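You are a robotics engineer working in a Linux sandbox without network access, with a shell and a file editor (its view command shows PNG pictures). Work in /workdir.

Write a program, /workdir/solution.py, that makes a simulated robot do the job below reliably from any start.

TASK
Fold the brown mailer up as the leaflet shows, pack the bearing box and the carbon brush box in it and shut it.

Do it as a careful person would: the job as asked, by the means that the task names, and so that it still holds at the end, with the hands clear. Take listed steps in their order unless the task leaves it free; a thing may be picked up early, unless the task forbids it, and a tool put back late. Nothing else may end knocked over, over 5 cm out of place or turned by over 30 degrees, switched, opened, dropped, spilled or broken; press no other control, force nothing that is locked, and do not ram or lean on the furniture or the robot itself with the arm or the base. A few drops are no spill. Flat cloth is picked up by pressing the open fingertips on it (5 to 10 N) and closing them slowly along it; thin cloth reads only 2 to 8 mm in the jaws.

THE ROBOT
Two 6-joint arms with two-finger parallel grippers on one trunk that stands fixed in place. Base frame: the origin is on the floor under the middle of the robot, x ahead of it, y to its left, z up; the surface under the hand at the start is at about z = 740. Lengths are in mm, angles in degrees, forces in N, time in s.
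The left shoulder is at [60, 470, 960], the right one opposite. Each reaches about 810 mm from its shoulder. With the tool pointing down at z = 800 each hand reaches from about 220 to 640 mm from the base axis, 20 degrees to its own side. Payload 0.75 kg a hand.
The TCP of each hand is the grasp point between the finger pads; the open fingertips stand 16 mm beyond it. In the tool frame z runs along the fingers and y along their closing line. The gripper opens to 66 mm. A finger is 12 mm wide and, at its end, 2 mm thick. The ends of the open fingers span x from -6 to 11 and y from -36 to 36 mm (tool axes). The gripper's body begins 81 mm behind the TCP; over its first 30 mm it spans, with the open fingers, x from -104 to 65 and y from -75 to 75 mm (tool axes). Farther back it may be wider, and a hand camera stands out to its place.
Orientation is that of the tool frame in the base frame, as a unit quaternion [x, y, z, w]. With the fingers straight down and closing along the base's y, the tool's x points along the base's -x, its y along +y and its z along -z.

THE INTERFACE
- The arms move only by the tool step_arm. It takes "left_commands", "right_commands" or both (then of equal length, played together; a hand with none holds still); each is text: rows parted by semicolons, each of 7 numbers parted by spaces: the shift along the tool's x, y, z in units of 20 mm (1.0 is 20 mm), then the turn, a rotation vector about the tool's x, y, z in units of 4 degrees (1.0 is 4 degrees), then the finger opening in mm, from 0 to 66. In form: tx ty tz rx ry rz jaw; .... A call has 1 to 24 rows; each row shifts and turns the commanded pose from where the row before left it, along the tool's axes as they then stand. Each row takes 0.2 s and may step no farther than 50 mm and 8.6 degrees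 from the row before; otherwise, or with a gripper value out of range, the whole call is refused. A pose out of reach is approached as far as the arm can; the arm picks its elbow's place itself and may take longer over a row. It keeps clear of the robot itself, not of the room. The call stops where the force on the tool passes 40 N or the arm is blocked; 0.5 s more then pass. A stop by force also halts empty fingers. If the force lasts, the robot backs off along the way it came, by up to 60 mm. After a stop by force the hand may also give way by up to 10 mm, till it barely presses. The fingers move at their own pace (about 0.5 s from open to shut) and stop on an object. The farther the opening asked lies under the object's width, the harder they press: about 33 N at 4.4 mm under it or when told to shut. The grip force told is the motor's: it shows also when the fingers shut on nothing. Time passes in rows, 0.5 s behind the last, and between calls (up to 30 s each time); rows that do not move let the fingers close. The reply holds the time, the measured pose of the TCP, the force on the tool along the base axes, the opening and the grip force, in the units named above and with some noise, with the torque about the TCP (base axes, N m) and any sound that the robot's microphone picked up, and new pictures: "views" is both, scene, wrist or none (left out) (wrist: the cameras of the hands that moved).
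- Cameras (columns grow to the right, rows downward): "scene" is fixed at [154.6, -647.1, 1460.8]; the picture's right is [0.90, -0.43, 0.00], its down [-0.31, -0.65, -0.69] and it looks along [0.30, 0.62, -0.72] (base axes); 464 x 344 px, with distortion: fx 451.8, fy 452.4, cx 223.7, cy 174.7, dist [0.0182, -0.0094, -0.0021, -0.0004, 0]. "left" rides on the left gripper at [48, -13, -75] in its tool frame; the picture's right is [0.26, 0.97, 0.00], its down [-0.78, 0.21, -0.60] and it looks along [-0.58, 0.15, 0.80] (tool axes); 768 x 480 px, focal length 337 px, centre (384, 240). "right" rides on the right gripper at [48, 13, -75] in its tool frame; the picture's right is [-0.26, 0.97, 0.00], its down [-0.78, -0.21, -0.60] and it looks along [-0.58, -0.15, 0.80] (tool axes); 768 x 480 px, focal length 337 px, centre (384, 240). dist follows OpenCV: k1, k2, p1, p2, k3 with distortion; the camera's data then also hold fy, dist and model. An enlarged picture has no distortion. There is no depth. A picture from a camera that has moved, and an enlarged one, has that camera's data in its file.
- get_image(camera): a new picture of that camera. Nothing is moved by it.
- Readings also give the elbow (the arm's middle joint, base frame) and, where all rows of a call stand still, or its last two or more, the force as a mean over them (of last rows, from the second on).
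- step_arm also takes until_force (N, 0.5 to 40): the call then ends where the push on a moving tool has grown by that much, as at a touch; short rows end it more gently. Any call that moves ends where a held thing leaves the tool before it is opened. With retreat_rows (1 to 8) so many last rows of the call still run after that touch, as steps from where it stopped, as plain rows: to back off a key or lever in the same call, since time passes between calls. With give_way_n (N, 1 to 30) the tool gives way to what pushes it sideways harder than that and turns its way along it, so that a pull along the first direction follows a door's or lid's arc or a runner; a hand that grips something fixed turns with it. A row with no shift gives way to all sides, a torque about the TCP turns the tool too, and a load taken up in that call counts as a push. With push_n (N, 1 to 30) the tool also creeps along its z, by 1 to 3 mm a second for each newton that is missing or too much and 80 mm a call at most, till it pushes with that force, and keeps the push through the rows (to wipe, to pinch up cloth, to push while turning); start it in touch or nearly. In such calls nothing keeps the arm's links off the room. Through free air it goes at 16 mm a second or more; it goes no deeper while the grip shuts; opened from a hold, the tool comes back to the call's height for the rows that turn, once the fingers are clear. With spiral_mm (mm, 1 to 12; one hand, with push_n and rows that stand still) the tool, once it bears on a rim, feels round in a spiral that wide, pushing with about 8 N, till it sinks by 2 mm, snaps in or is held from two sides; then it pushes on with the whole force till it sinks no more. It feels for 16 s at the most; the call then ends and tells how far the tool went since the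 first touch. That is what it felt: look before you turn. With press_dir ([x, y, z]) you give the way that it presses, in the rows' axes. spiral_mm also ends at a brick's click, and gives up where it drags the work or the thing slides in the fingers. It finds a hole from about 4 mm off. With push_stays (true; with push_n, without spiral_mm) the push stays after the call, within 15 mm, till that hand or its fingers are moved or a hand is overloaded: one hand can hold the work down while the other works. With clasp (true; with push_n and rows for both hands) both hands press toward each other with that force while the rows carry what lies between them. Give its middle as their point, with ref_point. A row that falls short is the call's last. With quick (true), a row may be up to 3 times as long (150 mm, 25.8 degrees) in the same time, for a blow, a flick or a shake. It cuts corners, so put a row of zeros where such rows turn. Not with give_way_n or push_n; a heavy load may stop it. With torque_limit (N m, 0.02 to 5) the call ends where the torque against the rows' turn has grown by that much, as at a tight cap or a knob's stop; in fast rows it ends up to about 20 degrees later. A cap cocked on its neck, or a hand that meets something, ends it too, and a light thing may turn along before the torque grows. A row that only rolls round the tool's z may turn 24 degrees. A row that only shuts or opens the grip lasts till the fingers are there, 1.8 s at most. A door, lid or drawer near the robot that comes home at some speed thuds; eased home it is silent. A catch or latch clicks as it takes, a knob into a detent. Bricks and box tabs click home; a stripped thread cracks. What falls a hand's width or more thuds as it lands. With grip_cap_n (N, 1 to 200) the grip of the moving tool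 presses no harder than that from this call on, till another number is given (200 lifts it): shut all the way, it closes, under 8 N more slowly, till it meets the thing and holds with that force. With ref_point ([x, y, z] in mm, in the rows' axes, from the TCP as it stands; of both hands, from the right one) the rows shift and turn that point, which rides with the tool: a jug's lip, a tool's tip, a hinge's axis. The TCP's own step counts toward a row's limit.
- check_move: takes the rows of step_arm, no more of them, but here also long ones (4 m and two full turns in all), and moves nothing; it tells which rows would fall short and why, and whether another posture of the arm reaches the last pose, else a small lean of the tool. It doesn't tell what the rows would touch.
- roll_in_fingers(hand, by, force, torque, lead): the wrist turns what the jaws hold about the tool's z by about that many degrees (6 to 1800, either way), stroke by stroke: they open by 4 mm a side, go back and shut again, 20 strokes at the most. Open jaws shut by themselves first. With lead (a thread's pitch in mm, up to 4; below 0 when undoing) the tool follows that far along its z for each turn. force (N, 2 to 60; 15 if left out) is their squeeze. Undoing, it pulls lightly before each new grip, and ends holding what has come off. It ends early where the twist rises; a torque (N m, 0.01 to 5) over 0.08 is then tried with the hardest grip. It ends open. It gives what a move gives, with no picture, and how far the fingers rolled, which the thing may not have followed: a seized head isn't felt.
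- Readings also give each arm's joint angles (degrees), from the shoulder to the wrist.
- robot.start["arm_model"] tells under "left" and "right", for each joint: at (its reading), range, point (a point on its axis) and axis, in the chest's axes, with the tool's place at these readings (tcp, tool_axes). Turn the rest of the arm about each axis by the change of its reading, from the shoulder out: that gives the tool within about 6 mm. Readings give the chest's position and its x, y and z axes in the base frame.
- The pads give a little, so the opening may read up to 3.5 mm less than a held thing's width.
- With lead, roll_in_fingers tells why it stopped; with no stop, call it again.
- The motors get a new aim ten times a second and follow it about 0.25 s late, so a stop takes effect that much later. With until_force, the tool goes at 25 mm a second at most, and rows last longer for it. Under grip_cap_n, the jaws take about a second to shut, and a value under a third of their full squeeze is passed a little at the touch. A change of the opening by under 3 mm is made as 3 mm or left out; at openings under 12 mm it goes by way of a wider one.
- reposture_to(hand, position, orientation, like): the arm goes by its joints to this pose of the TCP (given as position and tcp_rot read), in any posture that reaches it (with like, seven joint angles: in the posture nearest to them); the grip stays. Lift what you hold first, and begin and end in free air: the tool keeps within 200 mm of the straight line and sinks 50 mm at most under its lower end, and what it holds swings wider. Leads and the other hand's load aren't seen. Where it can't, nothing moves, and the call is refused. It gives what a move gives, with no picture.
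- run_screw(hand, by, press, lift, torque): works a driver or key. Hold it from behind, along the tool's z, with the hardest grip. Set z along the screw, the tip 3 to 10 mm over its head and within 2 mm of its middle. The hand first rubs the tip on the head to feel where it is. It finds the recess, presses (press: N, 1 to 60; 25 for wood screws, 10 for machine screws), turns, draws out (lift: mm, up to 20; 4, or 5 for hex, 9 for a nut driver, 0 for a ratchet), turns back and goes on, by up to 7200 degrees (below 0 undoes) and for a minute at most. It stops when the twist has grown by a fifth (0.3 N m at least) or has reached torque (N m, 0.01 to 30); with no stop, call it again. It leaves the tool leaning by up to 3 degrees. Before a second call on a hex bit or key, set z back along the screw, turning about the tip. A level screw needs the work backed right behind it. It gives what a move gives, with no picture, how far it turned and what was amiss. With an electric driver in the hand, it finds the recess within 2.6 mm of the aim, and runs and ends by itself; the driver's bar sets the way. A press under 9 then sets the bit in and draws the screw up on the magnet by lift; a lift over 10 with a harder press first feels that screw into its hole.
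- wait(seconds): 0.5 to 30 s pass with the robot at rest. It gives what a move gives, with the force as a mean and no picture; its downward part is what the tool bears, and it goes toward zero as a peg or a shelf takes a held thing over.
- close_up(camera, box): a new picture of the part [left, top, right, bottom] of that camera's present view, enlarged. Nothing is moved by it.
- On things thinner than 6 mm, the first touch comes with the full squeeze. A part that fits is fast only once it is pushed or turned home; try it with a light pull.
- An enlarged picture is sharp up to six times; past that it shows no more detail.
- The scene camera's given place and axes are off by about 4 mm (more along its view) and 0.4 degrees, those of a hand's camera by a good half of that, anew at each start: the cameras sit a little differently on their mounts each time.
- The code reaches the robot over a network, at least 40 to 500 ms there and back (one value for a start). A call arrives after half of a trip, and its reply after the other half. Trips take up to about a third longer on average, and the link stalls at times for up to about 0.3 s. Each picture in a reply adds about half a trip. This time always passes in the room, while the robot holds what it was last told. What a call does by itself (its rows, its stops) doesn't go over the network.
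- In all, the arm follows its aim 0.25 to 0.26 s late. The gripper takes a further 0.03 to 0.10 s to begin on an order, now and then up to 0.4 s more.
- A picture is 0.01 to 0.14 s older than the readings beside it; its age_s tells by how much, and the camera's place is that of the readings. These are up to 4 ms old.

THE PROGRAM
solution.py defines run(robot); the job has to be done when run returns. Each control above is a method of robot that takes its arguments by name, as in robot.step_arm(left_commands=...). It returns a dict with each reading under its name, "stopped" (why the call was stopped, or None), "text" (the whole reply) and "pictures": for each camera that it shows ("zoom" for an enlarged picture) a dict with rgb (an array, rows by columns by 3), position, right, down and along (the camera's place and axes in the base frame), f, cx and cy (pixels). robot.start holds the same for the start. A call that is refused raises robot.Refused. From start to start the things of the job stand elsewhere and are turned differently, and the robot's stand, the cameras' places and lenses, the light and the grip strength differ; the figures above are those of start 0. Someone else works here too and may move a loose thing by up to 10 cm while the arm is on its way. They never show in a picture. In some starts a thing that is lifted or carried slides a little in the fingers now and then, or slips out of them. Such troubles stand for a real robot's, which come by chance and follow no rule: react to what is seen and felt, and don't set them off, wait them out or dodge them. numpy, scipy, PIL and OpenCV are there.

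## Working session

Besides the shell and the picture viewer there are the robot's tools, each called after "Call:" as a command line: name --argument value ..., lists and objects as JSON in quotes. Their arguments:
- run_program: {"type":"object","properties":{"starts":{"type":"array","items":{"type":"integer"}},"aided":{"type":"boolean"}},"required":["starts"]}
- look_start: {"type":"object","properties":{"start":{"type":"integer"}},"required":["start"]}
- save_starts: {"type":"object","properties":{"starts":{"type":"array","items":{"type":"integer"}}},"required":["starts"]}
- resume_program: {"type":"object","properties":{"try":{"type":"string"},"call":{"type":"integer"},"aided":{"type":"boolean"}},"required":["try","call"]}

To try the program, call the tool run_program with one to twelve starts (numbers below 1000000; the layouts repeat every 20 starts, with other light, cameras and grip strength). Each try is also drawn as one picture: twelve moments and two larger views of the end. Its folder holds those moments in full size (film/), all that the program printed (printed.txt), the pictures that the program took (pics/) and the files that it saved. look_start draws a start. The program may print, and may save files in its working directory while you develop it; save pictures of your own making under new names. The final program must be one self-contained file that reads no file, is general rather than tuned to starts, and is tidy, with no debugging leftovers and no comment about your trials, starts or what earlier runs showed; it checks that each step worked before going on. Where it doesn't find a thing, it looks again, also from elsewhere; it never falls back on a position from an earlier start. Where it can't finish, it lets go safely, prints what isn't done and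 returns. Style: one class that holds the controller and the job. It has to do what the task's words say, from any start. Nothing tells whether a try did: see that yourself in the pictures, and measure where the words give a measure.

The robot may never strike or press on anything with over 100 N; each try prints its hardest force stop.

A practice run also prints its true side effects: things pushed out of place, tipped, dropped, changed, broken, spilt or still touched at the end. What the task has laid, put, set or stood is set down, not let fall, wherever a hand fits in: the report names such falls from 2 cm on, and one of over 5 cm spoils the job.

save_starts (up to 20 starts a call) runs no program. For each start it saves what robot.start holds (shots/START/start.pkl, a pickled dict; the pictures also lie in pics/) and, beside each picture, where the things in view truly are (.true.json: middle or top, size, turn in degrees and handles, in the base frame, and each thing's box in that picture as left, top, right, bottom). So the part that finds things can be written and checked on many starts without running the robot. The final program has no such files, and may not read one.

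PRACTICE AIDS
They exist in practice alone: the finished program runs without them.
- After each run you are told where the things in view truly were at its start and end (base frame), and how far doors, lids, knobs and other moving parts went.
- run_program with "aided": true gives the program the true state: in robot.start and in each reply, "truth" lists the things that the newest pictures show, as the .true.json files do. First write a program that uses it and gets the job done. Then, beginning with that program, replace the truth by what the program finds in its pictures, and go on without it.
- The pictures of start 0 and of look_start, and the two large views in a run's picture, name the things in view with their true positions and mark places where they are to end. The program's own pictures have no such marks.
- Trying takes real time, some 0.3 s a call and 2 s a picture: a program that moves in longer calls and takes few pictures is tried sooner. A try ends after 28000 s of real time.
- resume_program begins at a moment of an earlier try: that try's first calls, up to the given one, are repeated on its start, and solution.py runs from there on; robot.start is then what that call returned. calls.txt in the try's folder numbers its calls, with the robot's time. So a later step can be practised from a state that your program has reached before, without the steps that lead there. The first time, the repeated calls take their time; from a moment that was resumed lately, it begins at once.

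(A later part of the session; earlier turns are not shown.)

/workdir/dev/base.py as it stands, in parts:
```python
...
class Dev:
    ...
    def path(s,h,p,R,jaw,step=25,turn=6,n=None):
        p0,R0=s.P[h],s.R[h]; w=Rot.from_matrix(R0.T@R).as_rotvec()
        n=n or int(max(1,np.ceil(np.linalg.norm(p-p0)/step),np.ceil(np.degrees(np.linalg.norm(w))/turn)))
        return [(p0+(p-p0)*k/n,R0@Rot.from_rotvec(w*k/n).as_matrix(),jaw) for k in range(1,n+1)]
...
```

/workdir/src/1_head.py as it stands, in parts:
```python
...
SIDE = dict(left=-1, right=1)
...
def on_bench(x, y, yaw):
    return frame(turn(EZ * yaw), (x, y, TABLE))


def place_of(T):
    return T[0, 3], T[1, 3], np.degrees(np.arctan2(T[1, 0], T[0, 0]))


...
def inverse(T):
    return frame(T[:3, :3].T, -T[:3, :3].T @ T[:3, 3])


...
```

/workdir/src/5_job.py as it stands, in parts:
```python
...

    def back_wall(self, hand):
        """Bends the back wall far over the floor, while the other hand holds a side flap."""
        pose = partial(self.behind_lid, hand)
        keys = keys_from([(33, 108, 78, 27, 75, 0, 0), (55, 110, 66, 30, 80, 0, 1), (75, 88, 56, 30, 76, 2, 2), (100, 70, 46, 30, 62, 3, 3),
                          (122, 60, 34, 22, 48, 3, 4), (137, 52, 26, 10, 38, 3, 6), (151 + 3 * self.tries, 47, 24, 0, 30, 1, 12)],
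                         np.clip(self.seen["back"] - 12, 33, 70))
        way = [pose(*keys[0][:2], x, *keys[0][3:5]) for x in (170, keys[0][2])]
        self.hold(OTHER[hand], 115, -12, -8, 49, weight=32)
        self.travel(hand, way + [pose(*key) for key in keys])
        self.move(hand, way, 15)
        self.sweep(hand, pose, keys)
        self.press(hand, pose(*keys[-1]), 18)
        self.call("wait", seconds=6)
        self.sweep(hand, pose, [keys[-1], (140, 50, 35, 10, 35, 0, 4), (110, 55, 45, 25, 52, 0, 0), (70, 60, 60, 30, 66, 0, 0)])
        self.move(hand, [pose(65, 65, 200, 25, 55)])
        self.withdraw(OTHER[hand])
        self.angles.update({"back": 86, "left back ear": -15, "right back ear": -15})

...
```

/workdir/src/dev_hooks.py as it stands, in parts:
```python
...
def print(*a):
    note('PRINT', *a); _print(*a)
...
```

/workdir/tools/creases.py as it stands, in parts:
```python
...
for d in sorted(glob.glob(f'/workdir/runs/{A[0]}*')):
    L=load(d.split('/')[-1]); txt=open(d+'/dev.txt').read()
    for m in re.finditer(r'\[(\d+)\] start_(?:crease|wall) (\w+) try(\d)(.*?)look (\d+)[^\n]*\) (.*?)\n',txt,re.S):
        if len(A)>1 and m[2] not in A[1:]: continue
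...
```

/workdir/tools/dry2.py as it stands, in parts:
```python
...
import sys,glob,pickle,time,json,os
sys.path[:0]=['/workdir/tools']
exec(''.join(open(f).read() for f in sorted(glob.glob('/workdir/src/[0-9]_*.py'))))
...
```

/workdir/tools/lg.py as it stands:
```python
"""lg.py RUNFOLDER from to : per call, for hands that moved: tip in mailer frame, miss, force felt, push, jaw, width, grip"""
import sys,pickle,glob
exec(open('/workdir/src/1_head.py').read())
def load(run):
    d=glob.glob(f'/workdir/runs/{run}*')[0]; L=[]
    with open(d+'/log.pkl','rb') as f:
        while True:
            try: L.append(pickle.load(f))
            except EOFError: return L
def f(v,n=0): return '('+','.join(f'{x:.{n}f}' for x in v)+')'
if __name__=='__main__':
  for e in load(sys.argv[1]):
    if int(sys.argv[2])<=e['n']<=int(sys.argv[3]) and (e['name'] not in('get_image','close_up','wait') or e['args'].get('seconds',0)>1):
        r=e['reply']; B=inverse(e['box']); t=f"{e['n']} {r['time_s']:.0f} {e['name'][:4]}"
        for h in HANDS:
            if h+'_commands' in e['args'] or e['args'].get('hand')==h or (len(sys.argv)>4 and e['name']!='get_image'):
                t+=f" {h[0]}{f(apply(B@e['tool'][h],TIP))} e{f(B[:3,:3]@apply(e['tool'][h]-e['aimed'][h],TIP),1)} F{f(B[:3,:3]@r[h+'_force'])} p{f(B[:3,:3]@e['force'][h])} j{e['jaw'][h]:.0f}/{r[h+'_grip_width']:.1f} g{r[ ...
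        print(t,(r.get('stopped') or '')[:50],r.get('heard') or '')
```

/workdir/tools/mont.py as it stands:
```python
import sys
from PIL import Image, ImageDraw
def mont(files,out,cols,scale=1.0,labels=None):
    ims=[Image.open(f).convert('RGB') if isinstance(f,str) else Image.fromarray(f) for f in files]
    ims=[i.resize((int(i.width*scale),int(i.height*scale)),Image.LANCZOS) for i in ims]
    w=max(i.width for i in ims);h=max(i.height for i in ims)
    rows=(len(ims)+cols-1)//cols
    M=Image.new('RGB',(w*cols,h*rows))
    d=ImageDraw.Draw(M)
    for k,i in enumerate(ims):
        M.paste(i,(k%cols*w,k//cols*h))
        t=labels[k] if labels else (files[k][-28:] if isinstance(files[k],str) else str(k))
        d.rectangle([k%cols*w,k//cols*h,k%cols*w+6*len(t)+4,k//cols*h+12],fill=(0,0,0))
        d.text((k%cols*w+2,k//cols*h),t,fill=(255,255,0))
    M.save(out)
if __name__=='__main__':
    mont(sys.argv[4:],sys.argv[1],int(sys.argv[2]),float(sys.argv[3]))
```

```bash
cd /workdir; python3 tools/lg.py 084_start33 552 613 | cut -c1-150; ls runs/084_start33 runs/084_start33/film; ls runs/084_start33/my | grep -E '^0(5[5-9]|6[0-3])' | grep jpg | tr '\n' ' '
```

```text
553 771 repo l(-64,-12,116) e(0.6,-0.2,-0.5) F(-2,-3,0) p(0,0,0) j66/66.0 g0  
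554 773 step l(-63,-13,116) e(1.1,-0.7,-0.4) F(-2,-3,2) p(0,0,0) j0/0.0 g26  
555 774 step l(-29,-6,18) e(1.3,-1.0,0.6) F(-3,-3,1) p(0,0,0) j0/0.0 g26  
558 777 step l(-28,-6,6) e(2.1,-0.5,0.8) F(-3,-3,1) p(0,0,0) j0/0.0 g26  
559 779 step l(-29,-6,6) e(1.2,-1.4,0.3) F(6,8,20) p(0,0,-20) j0/0.0 g26  
560 780 step l(-29,-6,6) e(1.2,-1.5,0.2) F(7,9,23) p(0,0,-23) j0/0.0 g26  
561 783 repo r(190,173,96) e(-0.2,-0.2,0.7) F(1,-4,1) p(0,0,0) j66/66.0 g0  
562 784 step r(189,173,95) e(-0.6,-0.6,0.2) F(1,-4,1) p(0,0,0) j0/0.0 g25  
563 787 step r(165,174,9) e(-0.1,2.2,1.0) F(1,-2,3) p(0,0,0) j0/0.0 g25  
564 789 step r(117,173,8) e(-1.9,2.1,0.1) F(2,-2,3) p(0,0,0) j0/0.0 g26  
565 790 step r(118,168,37) e(1.8,1.9,-0.1) F(2,-5,2) p(0,0,0) j0/0.0 g26  
566 792 step r(103,151,61) e(2.5,2.6,-0.6) F(3,-4,1) p(0,0,0) j0/0.0 g26  
567 794 step r(71,122,86) e(1.5,2.3,0.6) F(-2,6,-4) p(0,0,0) j0/0.0 g25  
568 796 step r(45,84,80) e(0.3,3.6,2.0) F(-2,6,-2) p(0,0,0) j0/0.0 g26  
569 798 step r(40,67,66) e(0.4,5.0,4.3) F(-3,6,-2) p(0,0,0) j0/0.0 g26  
570 799 step r(50,96,62) e(0.1,1.8,1.6) F(1,-4,2) p(0,0,0) j0/0.0 g25  
571 802 step r(73,131,53) e(1.0,0.6,0.6) F(2,-3,0) p(0,0,0) j0/0.0 g25  
572 805 step r(170,147,66) e(-0.3,-0.5,3.2) F(-2,4,-2) p(0,0,0) j0/0.0 g25  
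573 807 step l(-29,-7,17) e(1.3,-2.5,-1.0) F(4,4,-3) p(0,0,0) j0/0.0 g26  
574 808 step l(-63,-10,116) e(1.0,2.7,-0.4) F(2,3,-2) p(0,0,0) j0/0.0 g26  
575 812 repo l(-214,-90,266) e(0.4,-0.8,-0.2) F(1,4,-1) p(0,0,0) j0/0.0 g26  
576 814 step l(-214,-92,266) e(0.3,-2.4,-0.3) F(2,2,0) p(0,0,0) j66/65.8 g0  
577 817 repo r(234,-5,267) e(1.0,1.0,1.0) F(-1,4,-1) p(0,0,0) j0/0.0 g25  
578 819 step r(234,-4,267) e(1.2,1.2,0.8) F(-1,4,-1) p(0,0,0) j66/66.0 g0  
583 826 repo l(-167,-20,102) e(0.3,-0.7,-1.0) F(-2,-3,1) p(0,0,0) j66/65.8 g0  
584 827 step l(-165,-20,102) e(2.0,-0.5,-0.4) F(-1,-2,1) p(0,0,0) j0/0.0 g26  
585 829 step l(-118,-12,18) e(-2.7,-0.2,-0.7) F(-2,-2,2) p(0,0,0) j0/0.0 g26  
588 832 step l(-115,-12,6) e(-0.2,0.2,-0.6) F(-2,-3,2) p(0,0,0) j0/0.0 g26  
589 833 step l(-115,-16,5) e(0.5,-3.5,-1.7) F(1,4,30) p(0,0,-26) j0/0.0 g26  
590 836 repo r(170,150,59) e(-0.4,0.8,1.2) F(1,-5,2) p(0,0,0) j66/66.0 g0  
591 838 step r(169,150,59) e(-0.6,0.6,1.1) F(-0,-1,2) p(0,0,0) j0/0.0 g26  
592 840 step r(79,151,58) e(1.0,2.0,0.9) F(3,-5,2) p(0,0,0) j0/0.0 g26  
593 843 step r(67,124,91) e(0.5,1.3,1.1) F(-2,5,-4) p(0,0,-1) j0/0.0 g26  
594 845 step r(57,82,84) e(1.0,-0.6,-1.8) F(-2,6,-2) p(0,-2,-2) j0/0.0 g26  
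595 846 step r(48,46,69) e(1.5,-1.9,-1.6) F(-2,6,-1) p(0,-3,-3) j0/0.0 g26  
596 848 step r(43,37,56) e(8.8,8.9,1.9) F(9,7,2) p(0,-3,-4) j0/0.0 g26  
597 849 step r(34,29,39) e(8.0,8.4,-0.1) F(5,8,4) p(0,-3,-6) j0/0.0 g26  
598 851 step r(35,23,23) e(11.0,5.5,-4.1) F(19,-1,16) p(0,-1,-12) j0/0.0 g26  
599 858 wait  
600 859 step r(39,21,33) e(4.3,0.4,-3.8) F(-1,2,-3) p(0,0,-4) j0/0.0 g26  
601 861 step r(45,43,55) e(0.4,1.6,0.5) F(3,-2,1) p(0,0,0) j0/0.0 g26  
602 864 step r(60,82,58) e(0.4,1.7,0.8) F(2,-4,2) p(0,0,0) j0/0.0 g26  
603 865 step r(199,89,61) e(-1.2,2.0,2.0) F(-2,3,-3) p(0,0,0) j0/0.0 g25  
604 868 step l(-113,-16,19) e(2.0,-3.8,-0.1) F(2,3,-4) p(0,0,0) j0/0.0 g26  
605 869 step l(-168,-22,101) e(-0.5,-2.4,-1.2) F(1,4,-1) p(0,0,0) j0/0.0 g26  
606 873 repo l(-215,-88,265) e(0.9,-0.8,-0.8) F(1,3,-1) p(0,0,0) j0/0.0 g26  
607 874 step l(-215,-89,266) e(0.7,-1.9,-0.3) F(0,2,-1) p(0,0,0) j66/66.0 g0  
608 878 repo r(234,-4,267) e(1.3,1.3,0.9) F(-1,4,-2) p(0,0,0) j0/0.0 g26  
609 879 step r(234,-4,267) e(1.7,1.9,0.8) F(-1,2,-1) p(0,0,0) j66/66.0 g0  
runs/084_start33:
calls.txt
dev.txt
film
film.png
log.pkl
my
pics
printed.txt
solution.py
state

runs/084_start33/film:
00_0s.png
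01_46s.png
02_92s.png
03_150s.png
04_237s.png
05_367s.png
06_560s.png
07_689s.png
08_848s.png
09_1043s.png
10_1282s.png
11_1514s.png
0550_left.jpg 0552_right.jpg 0557_right.jpg 0580_left.jpg 0582_right.jpg 0587_right.jpg 0611_left.jpg 0613_right.jpg 0618_left.jpg 0633_left.jpg 0635_right.jpg 
```

```bash
cd /workdir; python3 tools/mont.py view/m.png 2 1 runs/084_start33/my/0580_left.jpg runs/084_start33/my/0582_right.jpg runs/084_start33/my/0611_left.jpg runs/084_start33/my/0613_right.jpg; python3 tools/lg.py 084_start33 635 660 | cut -c1-150; python3 tools/lg.py 084_start9 725 740 | cut -c1-150
```

```text
636 915 repo l(-167,-20,102) e(0.7,-0.6,-0.5) F(-1,-4,2) p(0,0,0) j66/66.0 g0  
637 917 step l(-165,-19,102) e(1.9,0.2,-0.6) F(1,-2,1) p(0,0,0) j0/0.0 g26  
638 918 step l(-116,-12,16) e(-1.2,0.3,-2.4) F(-1,-3,2) p(0,0,0) j0/0.0 g26  
641 921 step l(-115,-12,6) e(0.4,-0.2,-1.1) F(-2,-3,3) p(0,0,0) j0/0.0 g26  
642 923 step l(-115,-14,5) e(-0.3,-1.8,-1.7) F(1,1,31) p(0,0,-26) j0/0.0 g25  
643 926 repo r(170,135,75) e(-0.5,-0.9,-0.4) F(1,-4,1) p(0,0,0) j66/66.0 g0  
644 928 step r(170,136,75) e(-0.5,-0.8,-0.6) F(0,-1,1) p(0,0,0) j0/0.0 g23  
645 930 step r(72,136,75) e(0.7,-0.6,-1.2) F(3,-4,2) p(0,0,0) j0/0.0 g23  
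646 932 step r(67,121,89) e(0.5,-1.0,-0.2) F(-2,4,-3) p(0,0,-1) j0/0.0 g23  
647 934 step r(56,78,82) e(-0.1,-4.9,-4.0) F(-3,5,-1) p(-0,-2,-2) j0/0.0 g23  
648 936 step r(47,44,68) e(0.8,-3.3,-3.0) F(-2,5,-2) p(-0,-3,-3) j0/0.0 g22  
649 937 step r(37,31,55) e(3.0,3.4,1.2) F(0,8,1) p(-0,-3,-4) j0/0.0 g23  
650 938 step r(28,17,41) e(1.7,-4.3,1.8) F(2,1,5) p(-0,-3,-6) j0/0.0 g23  
651 940 step r(27,25,29) e(3.0,9.5,3.8) F(5,4,13) p(-0,-1,-12) j0/0.0 g24  
652 941 step r(28,24,27) e(4.1,8.0,2.1) F(-8,12,15) p(-0,-1,-17) j0/0.0 g23  
653 942 step r(29,23,26) e(4.9,6.7,1.2) F(-8,12,14) p(-0,-1,-18) j0/0.0 g23  
654 948 wait  
655 950 step r(39,21,33) e(3.6,0.6,-3.7) F(-1,0,-1) p(0,0,-4) j0/0.0 g23  
656 952 step r(45,42,54) e(0.3,0.7,-0.7) F(2,-2,1) p(0,0,0) j0/0.0 g23  
657 954 step r(60,82,56) e(0.2,1.2,-0.3) F(2,-4,2) p(0,0,0) j0/0.0 g23  
658 956 step r(201,90,59) e(1.3,2.8,0.2) F(-1,3,-2) p(0,0,0) j0/0.0 g23  
659 958 step l(-113,-14,16) e(1.6,-2.2,-2.4) F(2,3,-3) p(0,0,0) j0/0.0 g26  
660 960 step l(-168,-18,101) e(-0.4,1.0,-1.7) F(1,4,-2) p(0,0,0) j0/0.0 g26  
725 1085 step l(-114,-11,8) e(0.8,0.5,1.2) F(-2,-3,2) p(0,0,0) j0/0.0 g22  
726 1087 step l(-116,-14,5) e(-1.4,-2.0,-1.6) F(0,3,29) p(0,0,-26) j0/0.0 g23  
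727 1088 step l(-117,-14,5) e(-1.6,-2.3,-1.5) F(1,2,30) p(0,0,-27) j0/0.0 g23  
728 1091 repo r(171,148,56) e(1.3,-0.6,-1.2) F(2,-5,3) p(0,0,0) j66/66.0 g0  
729 1093 step r(171,149,56) e(1.2,-0.3,-1.4) F(0,-5,3) p(0,0,0) j0/0.0 g23  
730 1095 step r(81,151,55) e(2.9,1.8,-2.5) F(3,-4,3) p(0,0,0) j0/0.0 g23  
731 1098 step r(70,124,86) e(4.0,1.3,-3.6) F(-2,6,-4) p(0,0,-1) j0/0.0 g23  
732 1100 step r(58,82,79) e(2.5,-0.3,-6.6) F(-1,6,-3) p(-0,-2,-2) j0/0.0 g23  
733 1102 step r(48,46,65) e(2.1,-1.3,-5.6) F(-1,5,-1) p(-0,-3,-3) j0/0.0 g24  
734 1103 step r(42,35,51) e(7.8,7.0,-3.2) F(6,7,2) p(-0,-3,-4) j0/0.0 g24  
735 1105 step r(34,29,36) e(7.8,8.0,-3.1) F(4,9,5) p(-0,-3,-6) j0/0.0 g24  
736 1106 step r(37,21,19) e(12.7,3.8,-8.4) F(20,-2,15) p(-0,-1,-12) j0/0.0 g23  
737 1113 wait  
738 1114 step r(41,20,27) e(5.7,-0.3,-8.9) F(-4,3,-3) p(0,0,-4) j0/0.0 g23  
739 1117 step r(46,43,53) e(0.8,1.6,-1.5) F(2,-3,1) p(0,0,0) j0/0.0 g23  
740 1119 step r(62,81,54) e(1.8,0.5,-2.4) F(2,-3,2) p(0,0,0) j0/0.0 g23  
```

View /workdir/view/m.png

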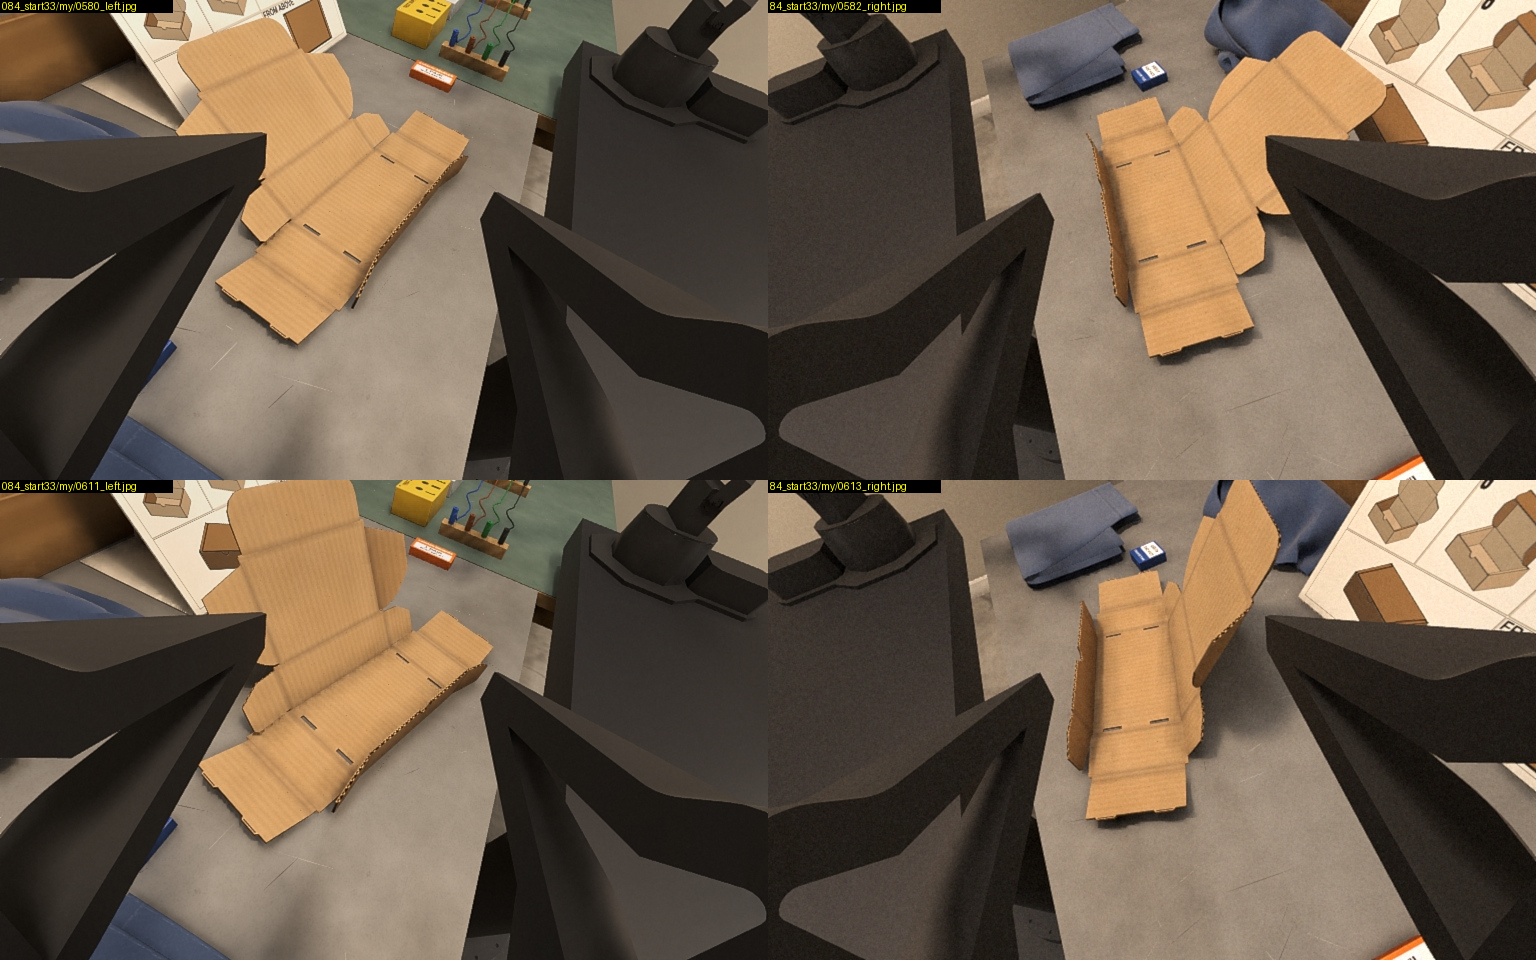

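View /workdir/runs/084_start33/film/08_848s.png

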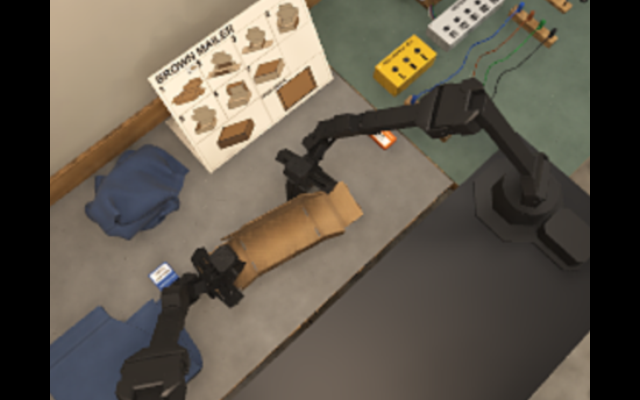

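```bash
cd /workdir; cat > tools/bw.py <<'E'
"""bw.py RUN... : slide of the box in each back_wall / front_wall"""
import sys,re,glob,os
sys.path[:0]=['/workdir/tools']
from lg import *
op=os.environ.get('OP','back_wall')
for run in sys.argv[1:]:
  for d in sorted(glob.glob(f'/workdir/runs/{run}*')):
    L=open(d+'/dev.txt').read().split('\n'); last=None; log=None
    for i,l in enumerate(L):
        m=re.match(r'\s+look (\d+) t\d+ \(([^)]*)\)(.*)',l)
        if m:
            p=on_bench(*map(float,m[2].split(',')))
            if last is not None and cur:
                log=log or load(os.path.basename(d)+'/')
                h=cur[1]; s=SIDE[h]; x,y,a=place_of(inverse(last)@p)
                E=[e for e in log if cur[0]<e['n']<int(m[1]) and h+'_commands' in e['args']]
                F=[(inverse(e['box'])[:3,:3]@e['reply'][h+'_force'])[0]*s for e in E]
                print(os.path.basename(d),h[0],cur[2],f(place_of(last)),'slide',f((x*s,y,a*s)),'Fx',f(F[3:10]),re.sub(r'off\([^)]*\)| [lr]i\S+','',m[3]))
            last=p; cur=None
        m=re.match(r'\[(\d+)\] '+op+r' (\w+) .*(try\d)',l)
        if m: cur=int(m[1]),m[2],m[3]
E
python3 tools/bw.py 070 075 084; sed -n 120,274p src/1_head.py
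```

```text
def near(A, B, mm, degrees):
    gap = offset_of(inverse(A) @ B)
    return np.linalg.norm(gap[:3] / mm) < 1 and np.linalg.norm(gap[3:]) < degrees


def heading(azimuth, tilt):
    """Direction that leans by tilt from straight down toward azimuth."""
    (c, s), (down, out) = cos_sin(azimuth), cos_sin(tilt)
    return vec(out * c, out * s, -down)


def lean(azimuth, tilt):
    """Way of the fingers when the wrist lies toward azimuth from their tips, tilt from straight above."""
    return heading(azimuth + 180, tilt)


def aim(z, x):
    """Axes with z as given and x as near as can be to the one given."""
    y = unit(np.cross(z, x))
    return np.stack([np.cross(y, unit(z)), y, unit(z)], 1)


def above(waypoint, up, back=0):
    """The waypoint raised, and drawn back along the fingers, without its push."""
    return frame(p=up * EZ) @ waypoint[0] @ frame(p=-back * EZ), waypoint[1], NO_FORCE


def looking(hand, eye, target, up):
    """Waypoint from which the hand's camera, at eye and on top, sees the target between the open fingertips."""
    mount = MOUNT[hand][:3, 3]
    R = aim(np.subtract(target, eye), up) @ aim(TIP - mount, EX).T
    return frame(R, eye - R @ mount), 66, NO_FORCE


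def keys_from(keys, start):
    """The rows from where their first number passes start, led by a row for that place."""
    first = [np.interp(start, [key[0] for key in keys], column) for column in zip(*keys)]
    return [(start, *first[1:])] + [key for key in keys if key[0] > start + 3]


# -------------------------------------------------------------------- the gripper and the arms

JOINTS = [0, 1, 3, 4, 5, 6]
TIP = vec(5, 0, 16)
WRIST = vec(0, 0, -184)
# The gripper as blocks in the tool's frame (x, y and z from and to): fingers, rail, two cameras and wrist.
BLOCKS = np.array([(-8, 16, -40, 40, -10, 16), (-27, 29, -60, 60, -72, -10), (-30, 30, -75, 75, -103, -72),
                   (38, 65, -28, 28, -98, -68), (-118, -30, -21, 21, -140, -90), (-35, 35, -38, 38, -215, -103)], float)
SHELL = np.array([(x, y, z) for b in BLOCKS
                  for x in np.linspace(*b[:2], 3) for y in np.linspace(*b[2:4], 4) for z in np.linspace(*b[4:], 3)])
BODY = SHELL[72:180]
MOUNT = {hand: frame(aim([-0.5777, -0.1548 * s, 0.8014], [-0.2588 * s, 0.9659, 0]), [47.6, 12.8 * s, -74.5])
         for hand, s in SIDE.items()}
# Spread of an arm's errors: joint zeros, foot, camera mount, length of upper arm and forearm.
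ARM_SPREAD = np.r_[1.5, 1.0, 1.0, 3, 3, 3, 4, 4, 4, 0.5, 0.5, 0.5, 3, 3, 3, 0.25, 0.25, 0.25, 1.5, 1.5]
# How far each joint sags and how far its friction holds it back: unloaded, and for each N m of load.
SAG = np.array([[0, 0.135, 0, 0, 0, -0.1], [0, 0.136, 0.074, 0.54, 0.26, 3.7]])
FRICTION = np.array([[0.19, 0.546, 0.46, 0.2, 0.23, 0.23], [0, 0.066, 0, 0, 0.08, 0]])
# Stiffness of the joints, N m a degree.
STIFFNESS = np.radians([130.0, 265.0, 250.0, 60.0, 115.0, 30.0])
# The force reading, friction included, that a push is kept under.
MOST_READING = 36.0
# From where the right camera views the blank to calibrate its arm: the eye, the spot that it sees from the blank's
# middle, and the azimuth of the picture's top.
VANTAGES = [((450, -300, 290), (-30, -90), 135), ((230, -270, 170), (-30, 0), 165), ((340, -40, 170), (90, -30), -165),
            ((260, -50, 190), (90, -90), -60), ((270, -210, 170), (90, -90), -30), ((280, 70, 290), (90, -30), 30),
            ((400, 10, 160), (-30, 0), 30), ((450, -260, 150), (-30, 0), -75)]


# -------------------------------------------------------------------- the things

BOARD = 3.0
# The right half of the blank: for each panel the one it hangs on, a point of its crease, the way it lies from there,
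# and its outline.
HALF_BLANK = {
    "floor": (None, (0, 0), (0, 0), [(93.2, -56.5), (93.2, 56.5)]),
    "front": ("floor", (0, -56.5), (0, -1), [(2, -100.7), (7.6, -103.8), (10.8, -111.4), (90, -111.4), (90, -56.5)]),
    "back": ("floor", (0, 56.5), (0, 1), [(90, 56.5), (90, 111.7)]),
    "lid": ("back", (0, 111.7), (0, 1), [(82, 111.7), (82, 221.1)]),
    "tuck": ("lid", (0, 221.1), (0, 1), [(77.3, 221.1), (77.3, 247.5), (75.6, 256), (70.8, 263), (63.7, 267.8), (55.3, 269.8)]),
    "wing": ("lid", (82, 0), (1, 0), [(82, 114.3), (89, 115.3), (96, 118.5), (104, 125.5), (114, 137), (127.5, 160.5),
                                      (127.5, 198), (82, 214.5)]),
    "front ear": ("front", (90, 0), (1, 0), [(90, -109), (116.5, -107.5), (142, -93.5), (142, -63.5), (138, -59.6), (90, -59.6)]),
    "back ear": ("back", (90, 0), (1, 0), [(90, 59.6), (138, 59.6), (142, 63.5), (142, 93.5), (116.5, 107.5), (90, 109)]),
    "outer": ("floor", (93.2, 0), (1, 0), [(93.2, -57.7), (148.3, -57.7), (148.3, 57.7), (93.2, 57.7)]),
    "top": ("outer", (148.3, 0), (1, 0), [(148.3, -54), (155.1, -53.6), (155.1, 53.6), (148.3, 54)]),
    "inner": ("top", (155.1, 0), (1, 0), [(155.1, -53.6), (207.4, -50.7), (207.4, -41), (210.2, -40), (210.2, -20), (207.4, -19),
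                                          (207.4, 19), (210.2, 20), (210.2, 40), (207.4, 41), (207.4, 50.7), (155.1, 53.6)]),
}


def blank_panels():
    """All panels by name, each after the one it hangs on: (parent, point of the crease, its axis, outline)."""
    panels = {}
    for name, (parent, point, way, outline) in HALF_BLANK.items():
        right = np.array([(x, y, 0.63 * BOARD) for x, y in outline])
        left = (right * (-1, 1, 1))[::-1]
        if not way[0]:
            panels[name] = parent, vec(*point, BOARD / 2), np.cross((*way, 0), EZ), np.r_[right, left]
            continue
        for hand, corners in zip(HANDS, (left, right)):
            panels[f"{hand} {name}"] = (parent if parent in panels else f"{hand} {parent}",
                                        vec(SIDE[hand] * point[0], 0, BOARD / 2), -SIDE[hand] * EY, corners)
    return panels


def make_shape(panels, thickness, colour):
    """A thing of hinged slabs, with its corners, points along its edges and points all over it, each led by its slab's number."""
    names, corners, edges, spots = list(panels), [], [], []
    carries = np.eye(len(names))
    for k, (parent, _, _, outline) in enumerate(panels.values()):
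        if parent:
            carries[k] += carries[names.index(parent)]
        middle = outline.mean(0)
        for a, b in zip(outline, np.roll(outline, -1, 0)):
            length = np.linalg.norm(b - a)
            n = max(1, int(length / 4))
            corners.append((k, *a))
            edges += [(k, *(a + (b - a) * (i + 0.5) / n), *unit(b - a)) for i in range(n)]
            spots += [(k, *(middle + (p - middle) * f)) for p in np.linspace(a, b, int(length / 22) + 2)[1:] for f in (0.5, 1)]
    return dict(panels=panels, thickness=thickness, colour=colour, carries=carries,
                corners=np.array(corners), edges=np.array(edges), spots=np.array(spots))


def small_box(width, length, height, colour):
    outline = np.array([(x * width, y * length, height) for x, y in ((1, -1), (1, 1), (-1, 1), (-1, -1))]) / 2
    return make_shape({"body": (None, np.zeros(3), np.zeros(3), outline)}, height, colour) | dict(size=vec(width, length, height))


MAILER = make_shape(blank_panels(), BOARD, "brown")
# For each small box its shape, the hand on whose side it lies and its place on the mailer's floor.
GOODS = {"bearing box": (small_box(52, 52, 18, "blue"), "left", (-27, 3)),
         "carbon brush box": (small_box(42, 85, 17, "orange"), "right", (34, 4))}


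def fold(angles, shape=MAILER):
    """For each panel, the frame that takes it from the flat blank to where these angles of the creases put it."""
    frames = {}
    for name, (parent, point, axis, _) in shape["panels"].items():
        frames[name] = frames[parent] @ about(axis, point, angles.get(name, 0.0)) if parent else np.eye(4)
    return frames


def placed(frames, rows):
    """The points in rows, each moved by the frame whose number leads its row."""
    T = np.array(list(frames))[rows[:, 0].astype(int)]
    return np.einsum("nij,nj->ni", T[:, :3, :3], rows[:, 1:4]) + T[:, :3, 3]


def surface(angles):
    return placed(fold(angles).values(), MAILER["spots"])

Traceback (most recent call last):
  File "/workdir/tools/bw.py", line 14, in <module>
    log=log or load(os.path.basename(d)+'/')
               ~~~~^^^^^^^^^^^^^^^^^^^^^^^^^
  File "/workdir/tools/lg.py", line 6, in load
    with open(d+'/log.pkl','rb') as f:
         ~~~~^^^^^^^^^^^^^^^^^^^
FileNotFoundError: [Errno 2] No such file or directory: '/workdir/runs/070_start0/film/log.pkl'
```

```bash
cd /workdir; sed -i "s#d=glob.glob(f'/workdir/runs/{run}\*')\[0\]#d=(glob.glob(f'/workdir/runs/{run}') or glob.glob(f'/workdir/runs/{run}*'))[0]#" tools/lg.py; sed -i "s#load(os.path.basename(d)+'/')#load(os.path.basename(d))#" tools/bw.py; python3 tools/bw.py 070 075 084
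```

```text
070_start0 r try0 (389,-28,-100) slide (1,-3,-1) Fx (-2,-2,2,4,-8,-8,-1)   B89/?
070_start1 l try0 (395,31,-79) slide (-1,-1,-1) Fx (-2,-3,2,4,-4,-7,-3)   B88/?
070_start2 r try0 (385,-31,-103) slide (-1,-1,-0) Fx (-3,-3,4,1,-8,-8,-3)   B88/?
070_start3 r try0 (386,-29,-100) slide (0,-2,-1) Fx (-1,-2,3,2,-6,-2,3)   B87/?
070_start4 l try0 (393,30,-78) slide (0,-2,-1) Fx (-4,-2,2,4,-6,-6,-4)   B87/? rfe-2/-18
070_start6 r try0 (385,-29,-102) slide (-14,13,10) Fx (-3,-3,-4,4,-3,3,3)   B35/? rw4/10
070_start6 r try1 (387,-32,-102) slide (0,-1,-0) Fx (-2,-3,4,3,-2,-2,3)   B89/?
070_start7 l try0 (395,33,-77) slide (-1,-1,-1) Fx (-2,-3,4,2,-7,-8,-3)   B89/?
070_start9 r try0 (380,-29,-103) slide (-11,14,9) Fx (-3,-4,-1,3,-3,4,3)   B31/? lbe-2/? rbe-0/?
070_start9 r try1 (388,-28,-102) slide (2,-3,-1) Fx (-3,-3,1,2,-7,-3,3)   B89/? rw14/21
075_start1 l try0 (389,32,-76) slide (-1,-1,-1) Fx (-1,-2,-3,6,4,-7,-5)   B87/?
075_start32 l try0 (390,31,-77) slide (-12,13,9) Fx (-2,-3,-3,1,3,-3,2)   B29/? lbe-0/? rbe-0/?
075_start32 l try1 (389,31,-78) slide (0,-1,-1) Fx (-1,-2,-3,4,6,-5,-2)   B88/? lw14/19
075_start33 r try0 (392,-29,-103) slide (0,-1,-0) Fx (-2,-1,-2,4,5,-5,-4)   B88/?
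075_start35 r try0 (393,-31,-102) slide (1,-4,-0) Fx (-2,-2,-3,3,4,-8,-6)   B87/?
075_start36 r try0 (387,-33,-104) slide (0,-2,-1) Fx (-2,-1,-2,5,2,-10,-4)   B88/?
075_start37 l try0 (386,29,-78) slide (0,-2,-0) Fx (-2,-2,-2,3,3,-6,-4)   B87/?
075_start39 l try0 (389,39,-80) slide (-0,0,0) Fx ()   B35/?
075_start39 l try1 (389,39,-80) slide (0,-1,0) Fx ()   B35/?
075_start39 l try2 (388,39,-80) slide (-0,1,0) Fx ()   B35/?
075_start39 l try3 (389,39,-80) slide (0,-1,0) Fx ()   B35/? rbe-4/-0
075_start8 l try0 (389,30,-76) slide (-0,-2,-1) Fx (-2,-1,-2,3,3,-6,-6)   B87/? rbe-11/?
084_start30 r try0 (390,-28,-105) slide (-3,-2,-0) Fx (-3,-2,-1,5,4,-5,-4)   B86/?
084_start31 r try0 (390,-29,-101) slide (-3,-9,-3) Fx (-1,-1,-0,-2,4,-2,2)   B81/? L2/? lbe-2/?
084_start31 r try1 (382,-24,-104) slide (2,-3,-2) Fx (-2,-2,6,3,-3,-7,-3)   B89/?
084_start33 r try0 (390,-28,-100) slide (-25,-24,-10) Fx (-2,-2,9,5,19,-1,3)   B60/? rw2/45
084_start33 r try1 (387,-32,-102) slide (1,-4,-2) Fx (-3,-2,0,2,5,-8,-8)   F80/? B88/? rw12/36
084_start36 r try0 (390,-24,-98) slide (0,0,0) Fx ()   B36/?
084_start36 r try1 (390,-24,-98) slide (0,0,0) Fx ()   B36/?
084_start36 r try2 (390,-24,-98) slide (0,0,0) Fx ()   B36/?
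084_start36 r try3 (390,-24,-98) slide (0,0,0) Fx ()   B35/?
084_start38 l try0 (392,29,-77) slide (-1,-2,-1) Fx (-2,-2,-3,5,5,-3,-5)   B87/?
084_start39 l try0 (390,25,-81) slide (-1,-1,-0) Fx (-2,-3,-4,3,3,-7,-2)   B89/?
084_start9 r try0 (383,-27,-101) slide (-25,-26,-11) Fx (-1,-1,6,4,20,-4,2)   B58/? lbe8/? rw3/44
084_start9 r try1 (391,-31,-102) slide (0,-2,-1) Fx (-2,-2,1,-2,4,-6,-6)   F80/? B89/? rw14/35
```

```bash
cd /workdir; for r in 075_start33 084_start31 084_start38 070_start3; do n=$(grep -m1 back_wall runs/$r/dev.txt | tr -dc '0-9 ' | awk '{print $1}'); echo $r; grep -B6 -m1 back_wall runs/$r/dev.txt | cut -c1-110 | tail -5; python3 tools/lg.py $r $((n+5)) $((n+18)) | cut -c1-100 | grep -v repo; done
```

```text
075_start33
   442  stopped in row 4 (right hand): the force on the tool passed its limit at 40 N (the readings are from a
  look 462 t634 (393,-31,-103) off(0.3,-0.9,0.2) F84/85
[462] lift_lid right B try0
  look 492 t688 (392,-29,-103) off(0.2,-0.3,-0.2) B36/?
[492] back_wall right B try0
498 698 step l(-115,-13,7) e(-0.1,-1.1,0.7) F(-1,-2,2) p(0,0,0) j0/0.0 g26  
499 700 step l(-116,-14,5) e(-1.3,-2.1,-1.7) F(1,3,30) p(0,0,-26) j0/0.0 g26  
501 705 step r(169,149,57) e(-1.3,-0.4,-0.5) F(0,0,0) p(0,0,0) j0/0.0 g26  
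502 707 step r(76,150,56) e(-1.7,1.3,-1.2) F(1,-1,2) p(0,0,0) j0/0.0 g26  
503 709 step r(66,122,89) e(-0.2,-0.8,-0.7) F(-2,6,-4) p(0,0,-1) j0/0.0 g26  
504 711 step r(57,79,83) e(0.7,-3.5,-2.8) F(-2,5,-2) p(-0,-2,-2) j0/0.0 g26  
505 713 step r(45,43,68) e(-1.2,-4.3,-3.2) F(-1,6,-0) p(0,-3,-3) j0/0.0 g26  
506 715 step r(34,23,52) e(0.2,-4.5,-2.7) F(-2,5,-1) p(0,-3,-4) j0/0.0 g26  
507 716 step r(27,17,41) e(1.2,-3.8,1.3) F(4,2,6) p(0,-3,-6) j0/0.0 g26  
508 718 step r(25,16,36) e(0.5,-1.5,8.4) F(5,2,13) p(-0,-1,-12) j0/0.0 g26  
509 718 step r(26,22,29) e(2.2,4.7,2.1) F(-5,8,14) p(-0,-1,-18) j0/0.0 g26  
510 725 wait  
084_start31
[478] front_wall left F try0
  look 512 t726 (390,-33,-104) off(-0.4,0.0,-0.4) F87/? li16/23
[512] lift_lid right B try0
  look 542 t782 (390,-29,-101) off(1.1,-0.1,0.2) B38/? li15/23 rw4/9
[542] back_wall right B try0
548 792 step l(-114,-12,7) e(1.4,-0.3,0.2) F(-0,-4,2) p(0,0,0) j0/0.0 g16  
549 794 step l(-116,-15,4) e(-0.5,-2.9,-2.3) F(1,2,28) p(0,0,-26) j0/0.0 g16  
550 795 step l(-116,-14,5) e(-1.1,-2.5,-1.9) F(1,2,28) p(0,0,-28) j0/0.0 g16  
551 795 step l(-116,-15,5) e(-1.2,-2.5,-1.9) F(1,2,29) p(0,0,-31) j0/0.0 g16  
553 801 step r(169,149,57) e(-0.6,-0.5,-0.5) F(0,-2,2) p(0,0,0) j0/0.0 g17  
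554 803 step r(79,150,59) e(1.3,1.2,1.2) F(3,-3,2) p(0,0,0) j0/0.0 g16  
555 805 step r(66,122,86) e(-0.0,-0.3,-3.3) F(-2,6,-3) p(0,0,-1) j0/0.0 g16  
556 807 step r(56,80,80) e(0.4,-2.3,-5.3) F(-1,5,-2) p(-0,-2,-2) j0/0.0 g17  
557 809 step r(49,46,67) e(2.6,-2.3,-4.3) F(-1,6,-1) p(0,-3,-3) j0/0.0 g16  
558 811 step r(39,30,52) e(5.0,2.2,-2.6) F(-0,8,0) p(0,-3,-4) j0/0.0 g16  
559 812 step r(31,18,34) e(4.6,-2.4,-5.5) F(-2,6,1) p(0,-3,-6) j0/0.0 g16  
560 814 step r(29,24,26) e(5.0,7.1,-1.8) F(4,3,11) p(-0,-1,-12) j0/0.0 g16  
084_start38
[669] front_wall right F try1
  look 702 t1163 (393,31,-77) off(0.5,0.6,0.8) F94/?
[702] lift_lid left B try0
  look 732 t1226 (392,29,-77) off(-0.3,0.6,0.5) B37/?
[732] back_wall left B try0
738 1238 step r(115,-12,6) e(0.4,0.2,-0.3) F(1,-2,3) p(0,0,0) j0/0.0 g20  
739 1240 step r(116,-14,5) e(1.1,-1.7,-1.5) F(-0,4,29) p(0,0,-26) j0/0.0 g19  
741 1245 step l(-169,148,56) e(0.6,-1.5,-1.1) F(-1,-4,2) p(0,0,0) j0/0.0 g19  
742 1248 step l(-79,148,55) e(-0.8,-1.4,-2.3) F(-4,-4,2) p(0,0,0) j0/0.0 g19  
743 1250 step l(-68,122,85) e(-2.0,-0.4,-4.1) F(3,5,-4) p(0,0,-1) j0/0.0 g19  
744 1252 step l(-58,79,80) e(-1.8,-4.0,-5.9) F(2,6,-1) p(-0,-2,-2) j0/0.0 g19  
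745 1255 step l(-46,45,67) e(-0.3,-2.6,-4.4) F(2,7,-1) p(0,-3,-3) j0/0.0 g20  
746 1256 step l(-35,23,50) e(-1.0,-4.2,-4.3) F(3,5,-0) p(0,-3,-4) j0/0.0 g19  
747 1258 step l(-26,17,41) e(-0.1,-4.2,1.8) F(-5,1,8) p(0,-3,-6) j0/0.0 g20  
748 1260 step l(-27,26,29) e(-3.0,8.6,1.9) F(-5,4,14) p(-0,-1,-12) j0/0.0 g19  
749 1261 step l(-27,25,28) e(-2.9,8.1,0.5) F(3,7,12) p(-0,-1,-15) j0/0.0 g19  
750 1268 wait  
070_start3
[438] front_wall left F try0
  look 473 t618 (386,-32,-102) off(0.2,-3.3,-0.1) ROCKED F89/89
[473] lift_lid right B try0
  look 499 t666 (386,-29,-100) off(0.5,-0.5,-0.1) B36/?
[499] back_wall right B try0
504 675 step l(-114,-12,7) e(0.5,0.1,0.3) F(-2,-2,2) p(0,0,0) j0/0.0 g22  
505 677 step l(-116,-14,5) e(-1.3,-1.8,-1.5) F(1,3,28) p(0,0,-26) j0/0.0 g23  
506 678 step l(-116,-14,5) e(-1.3,-2.0,-1.5) F(0,3,31) p(0,0,-28) j0/0.0 g23  
508 683 step r(78,149,58) e(0.2,0.4,0.7) F(4,-5,2) p(0,0,0) j0/0.0 g23  
509 686 step r(67,123,88) e(0.7,0.7,-1.3) F(-2,6,-4) p(0,0,-1) j0/0.0 g23  
510 688 step r(56,81,83) e(0.4,-1.2,-2.9) F(-2,7,-2) p(0,-2,-2) j0/0.0 g23  
511 689 step r(46,46,69) e(0.0,-1.8,-2.3) F(-1,6,-1) p(0,-3,-3) j0/0.0 g23  
512 691 step r(35,26,50) e(1.1,-1.8,-4.0) F(-2,5,-2) p(0,-3,-4) j0/0.0 g23  
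513 692 step r(26,18,42) e(0.0,-3.1,2.4) F(3,3,6) p(0,-3,-6) j0/0.0 g23  
514 694 step r(24,21,34) e(0.1,3.6,6.8) F(2,5,13) p(0,-1,-12) j0/0.0 g23  
515 694 step r(26,23,30) e(1.6,5.8,2.9) F(-6,9,15) p(0,-1,-18) j0/0.0 g23  
516 701 wait  
517 703 step r(35,23,35) e(-0.2,2.1,-1.0) F(-2,3,0) p(0,0,-4) j0/0.0 g23  
```

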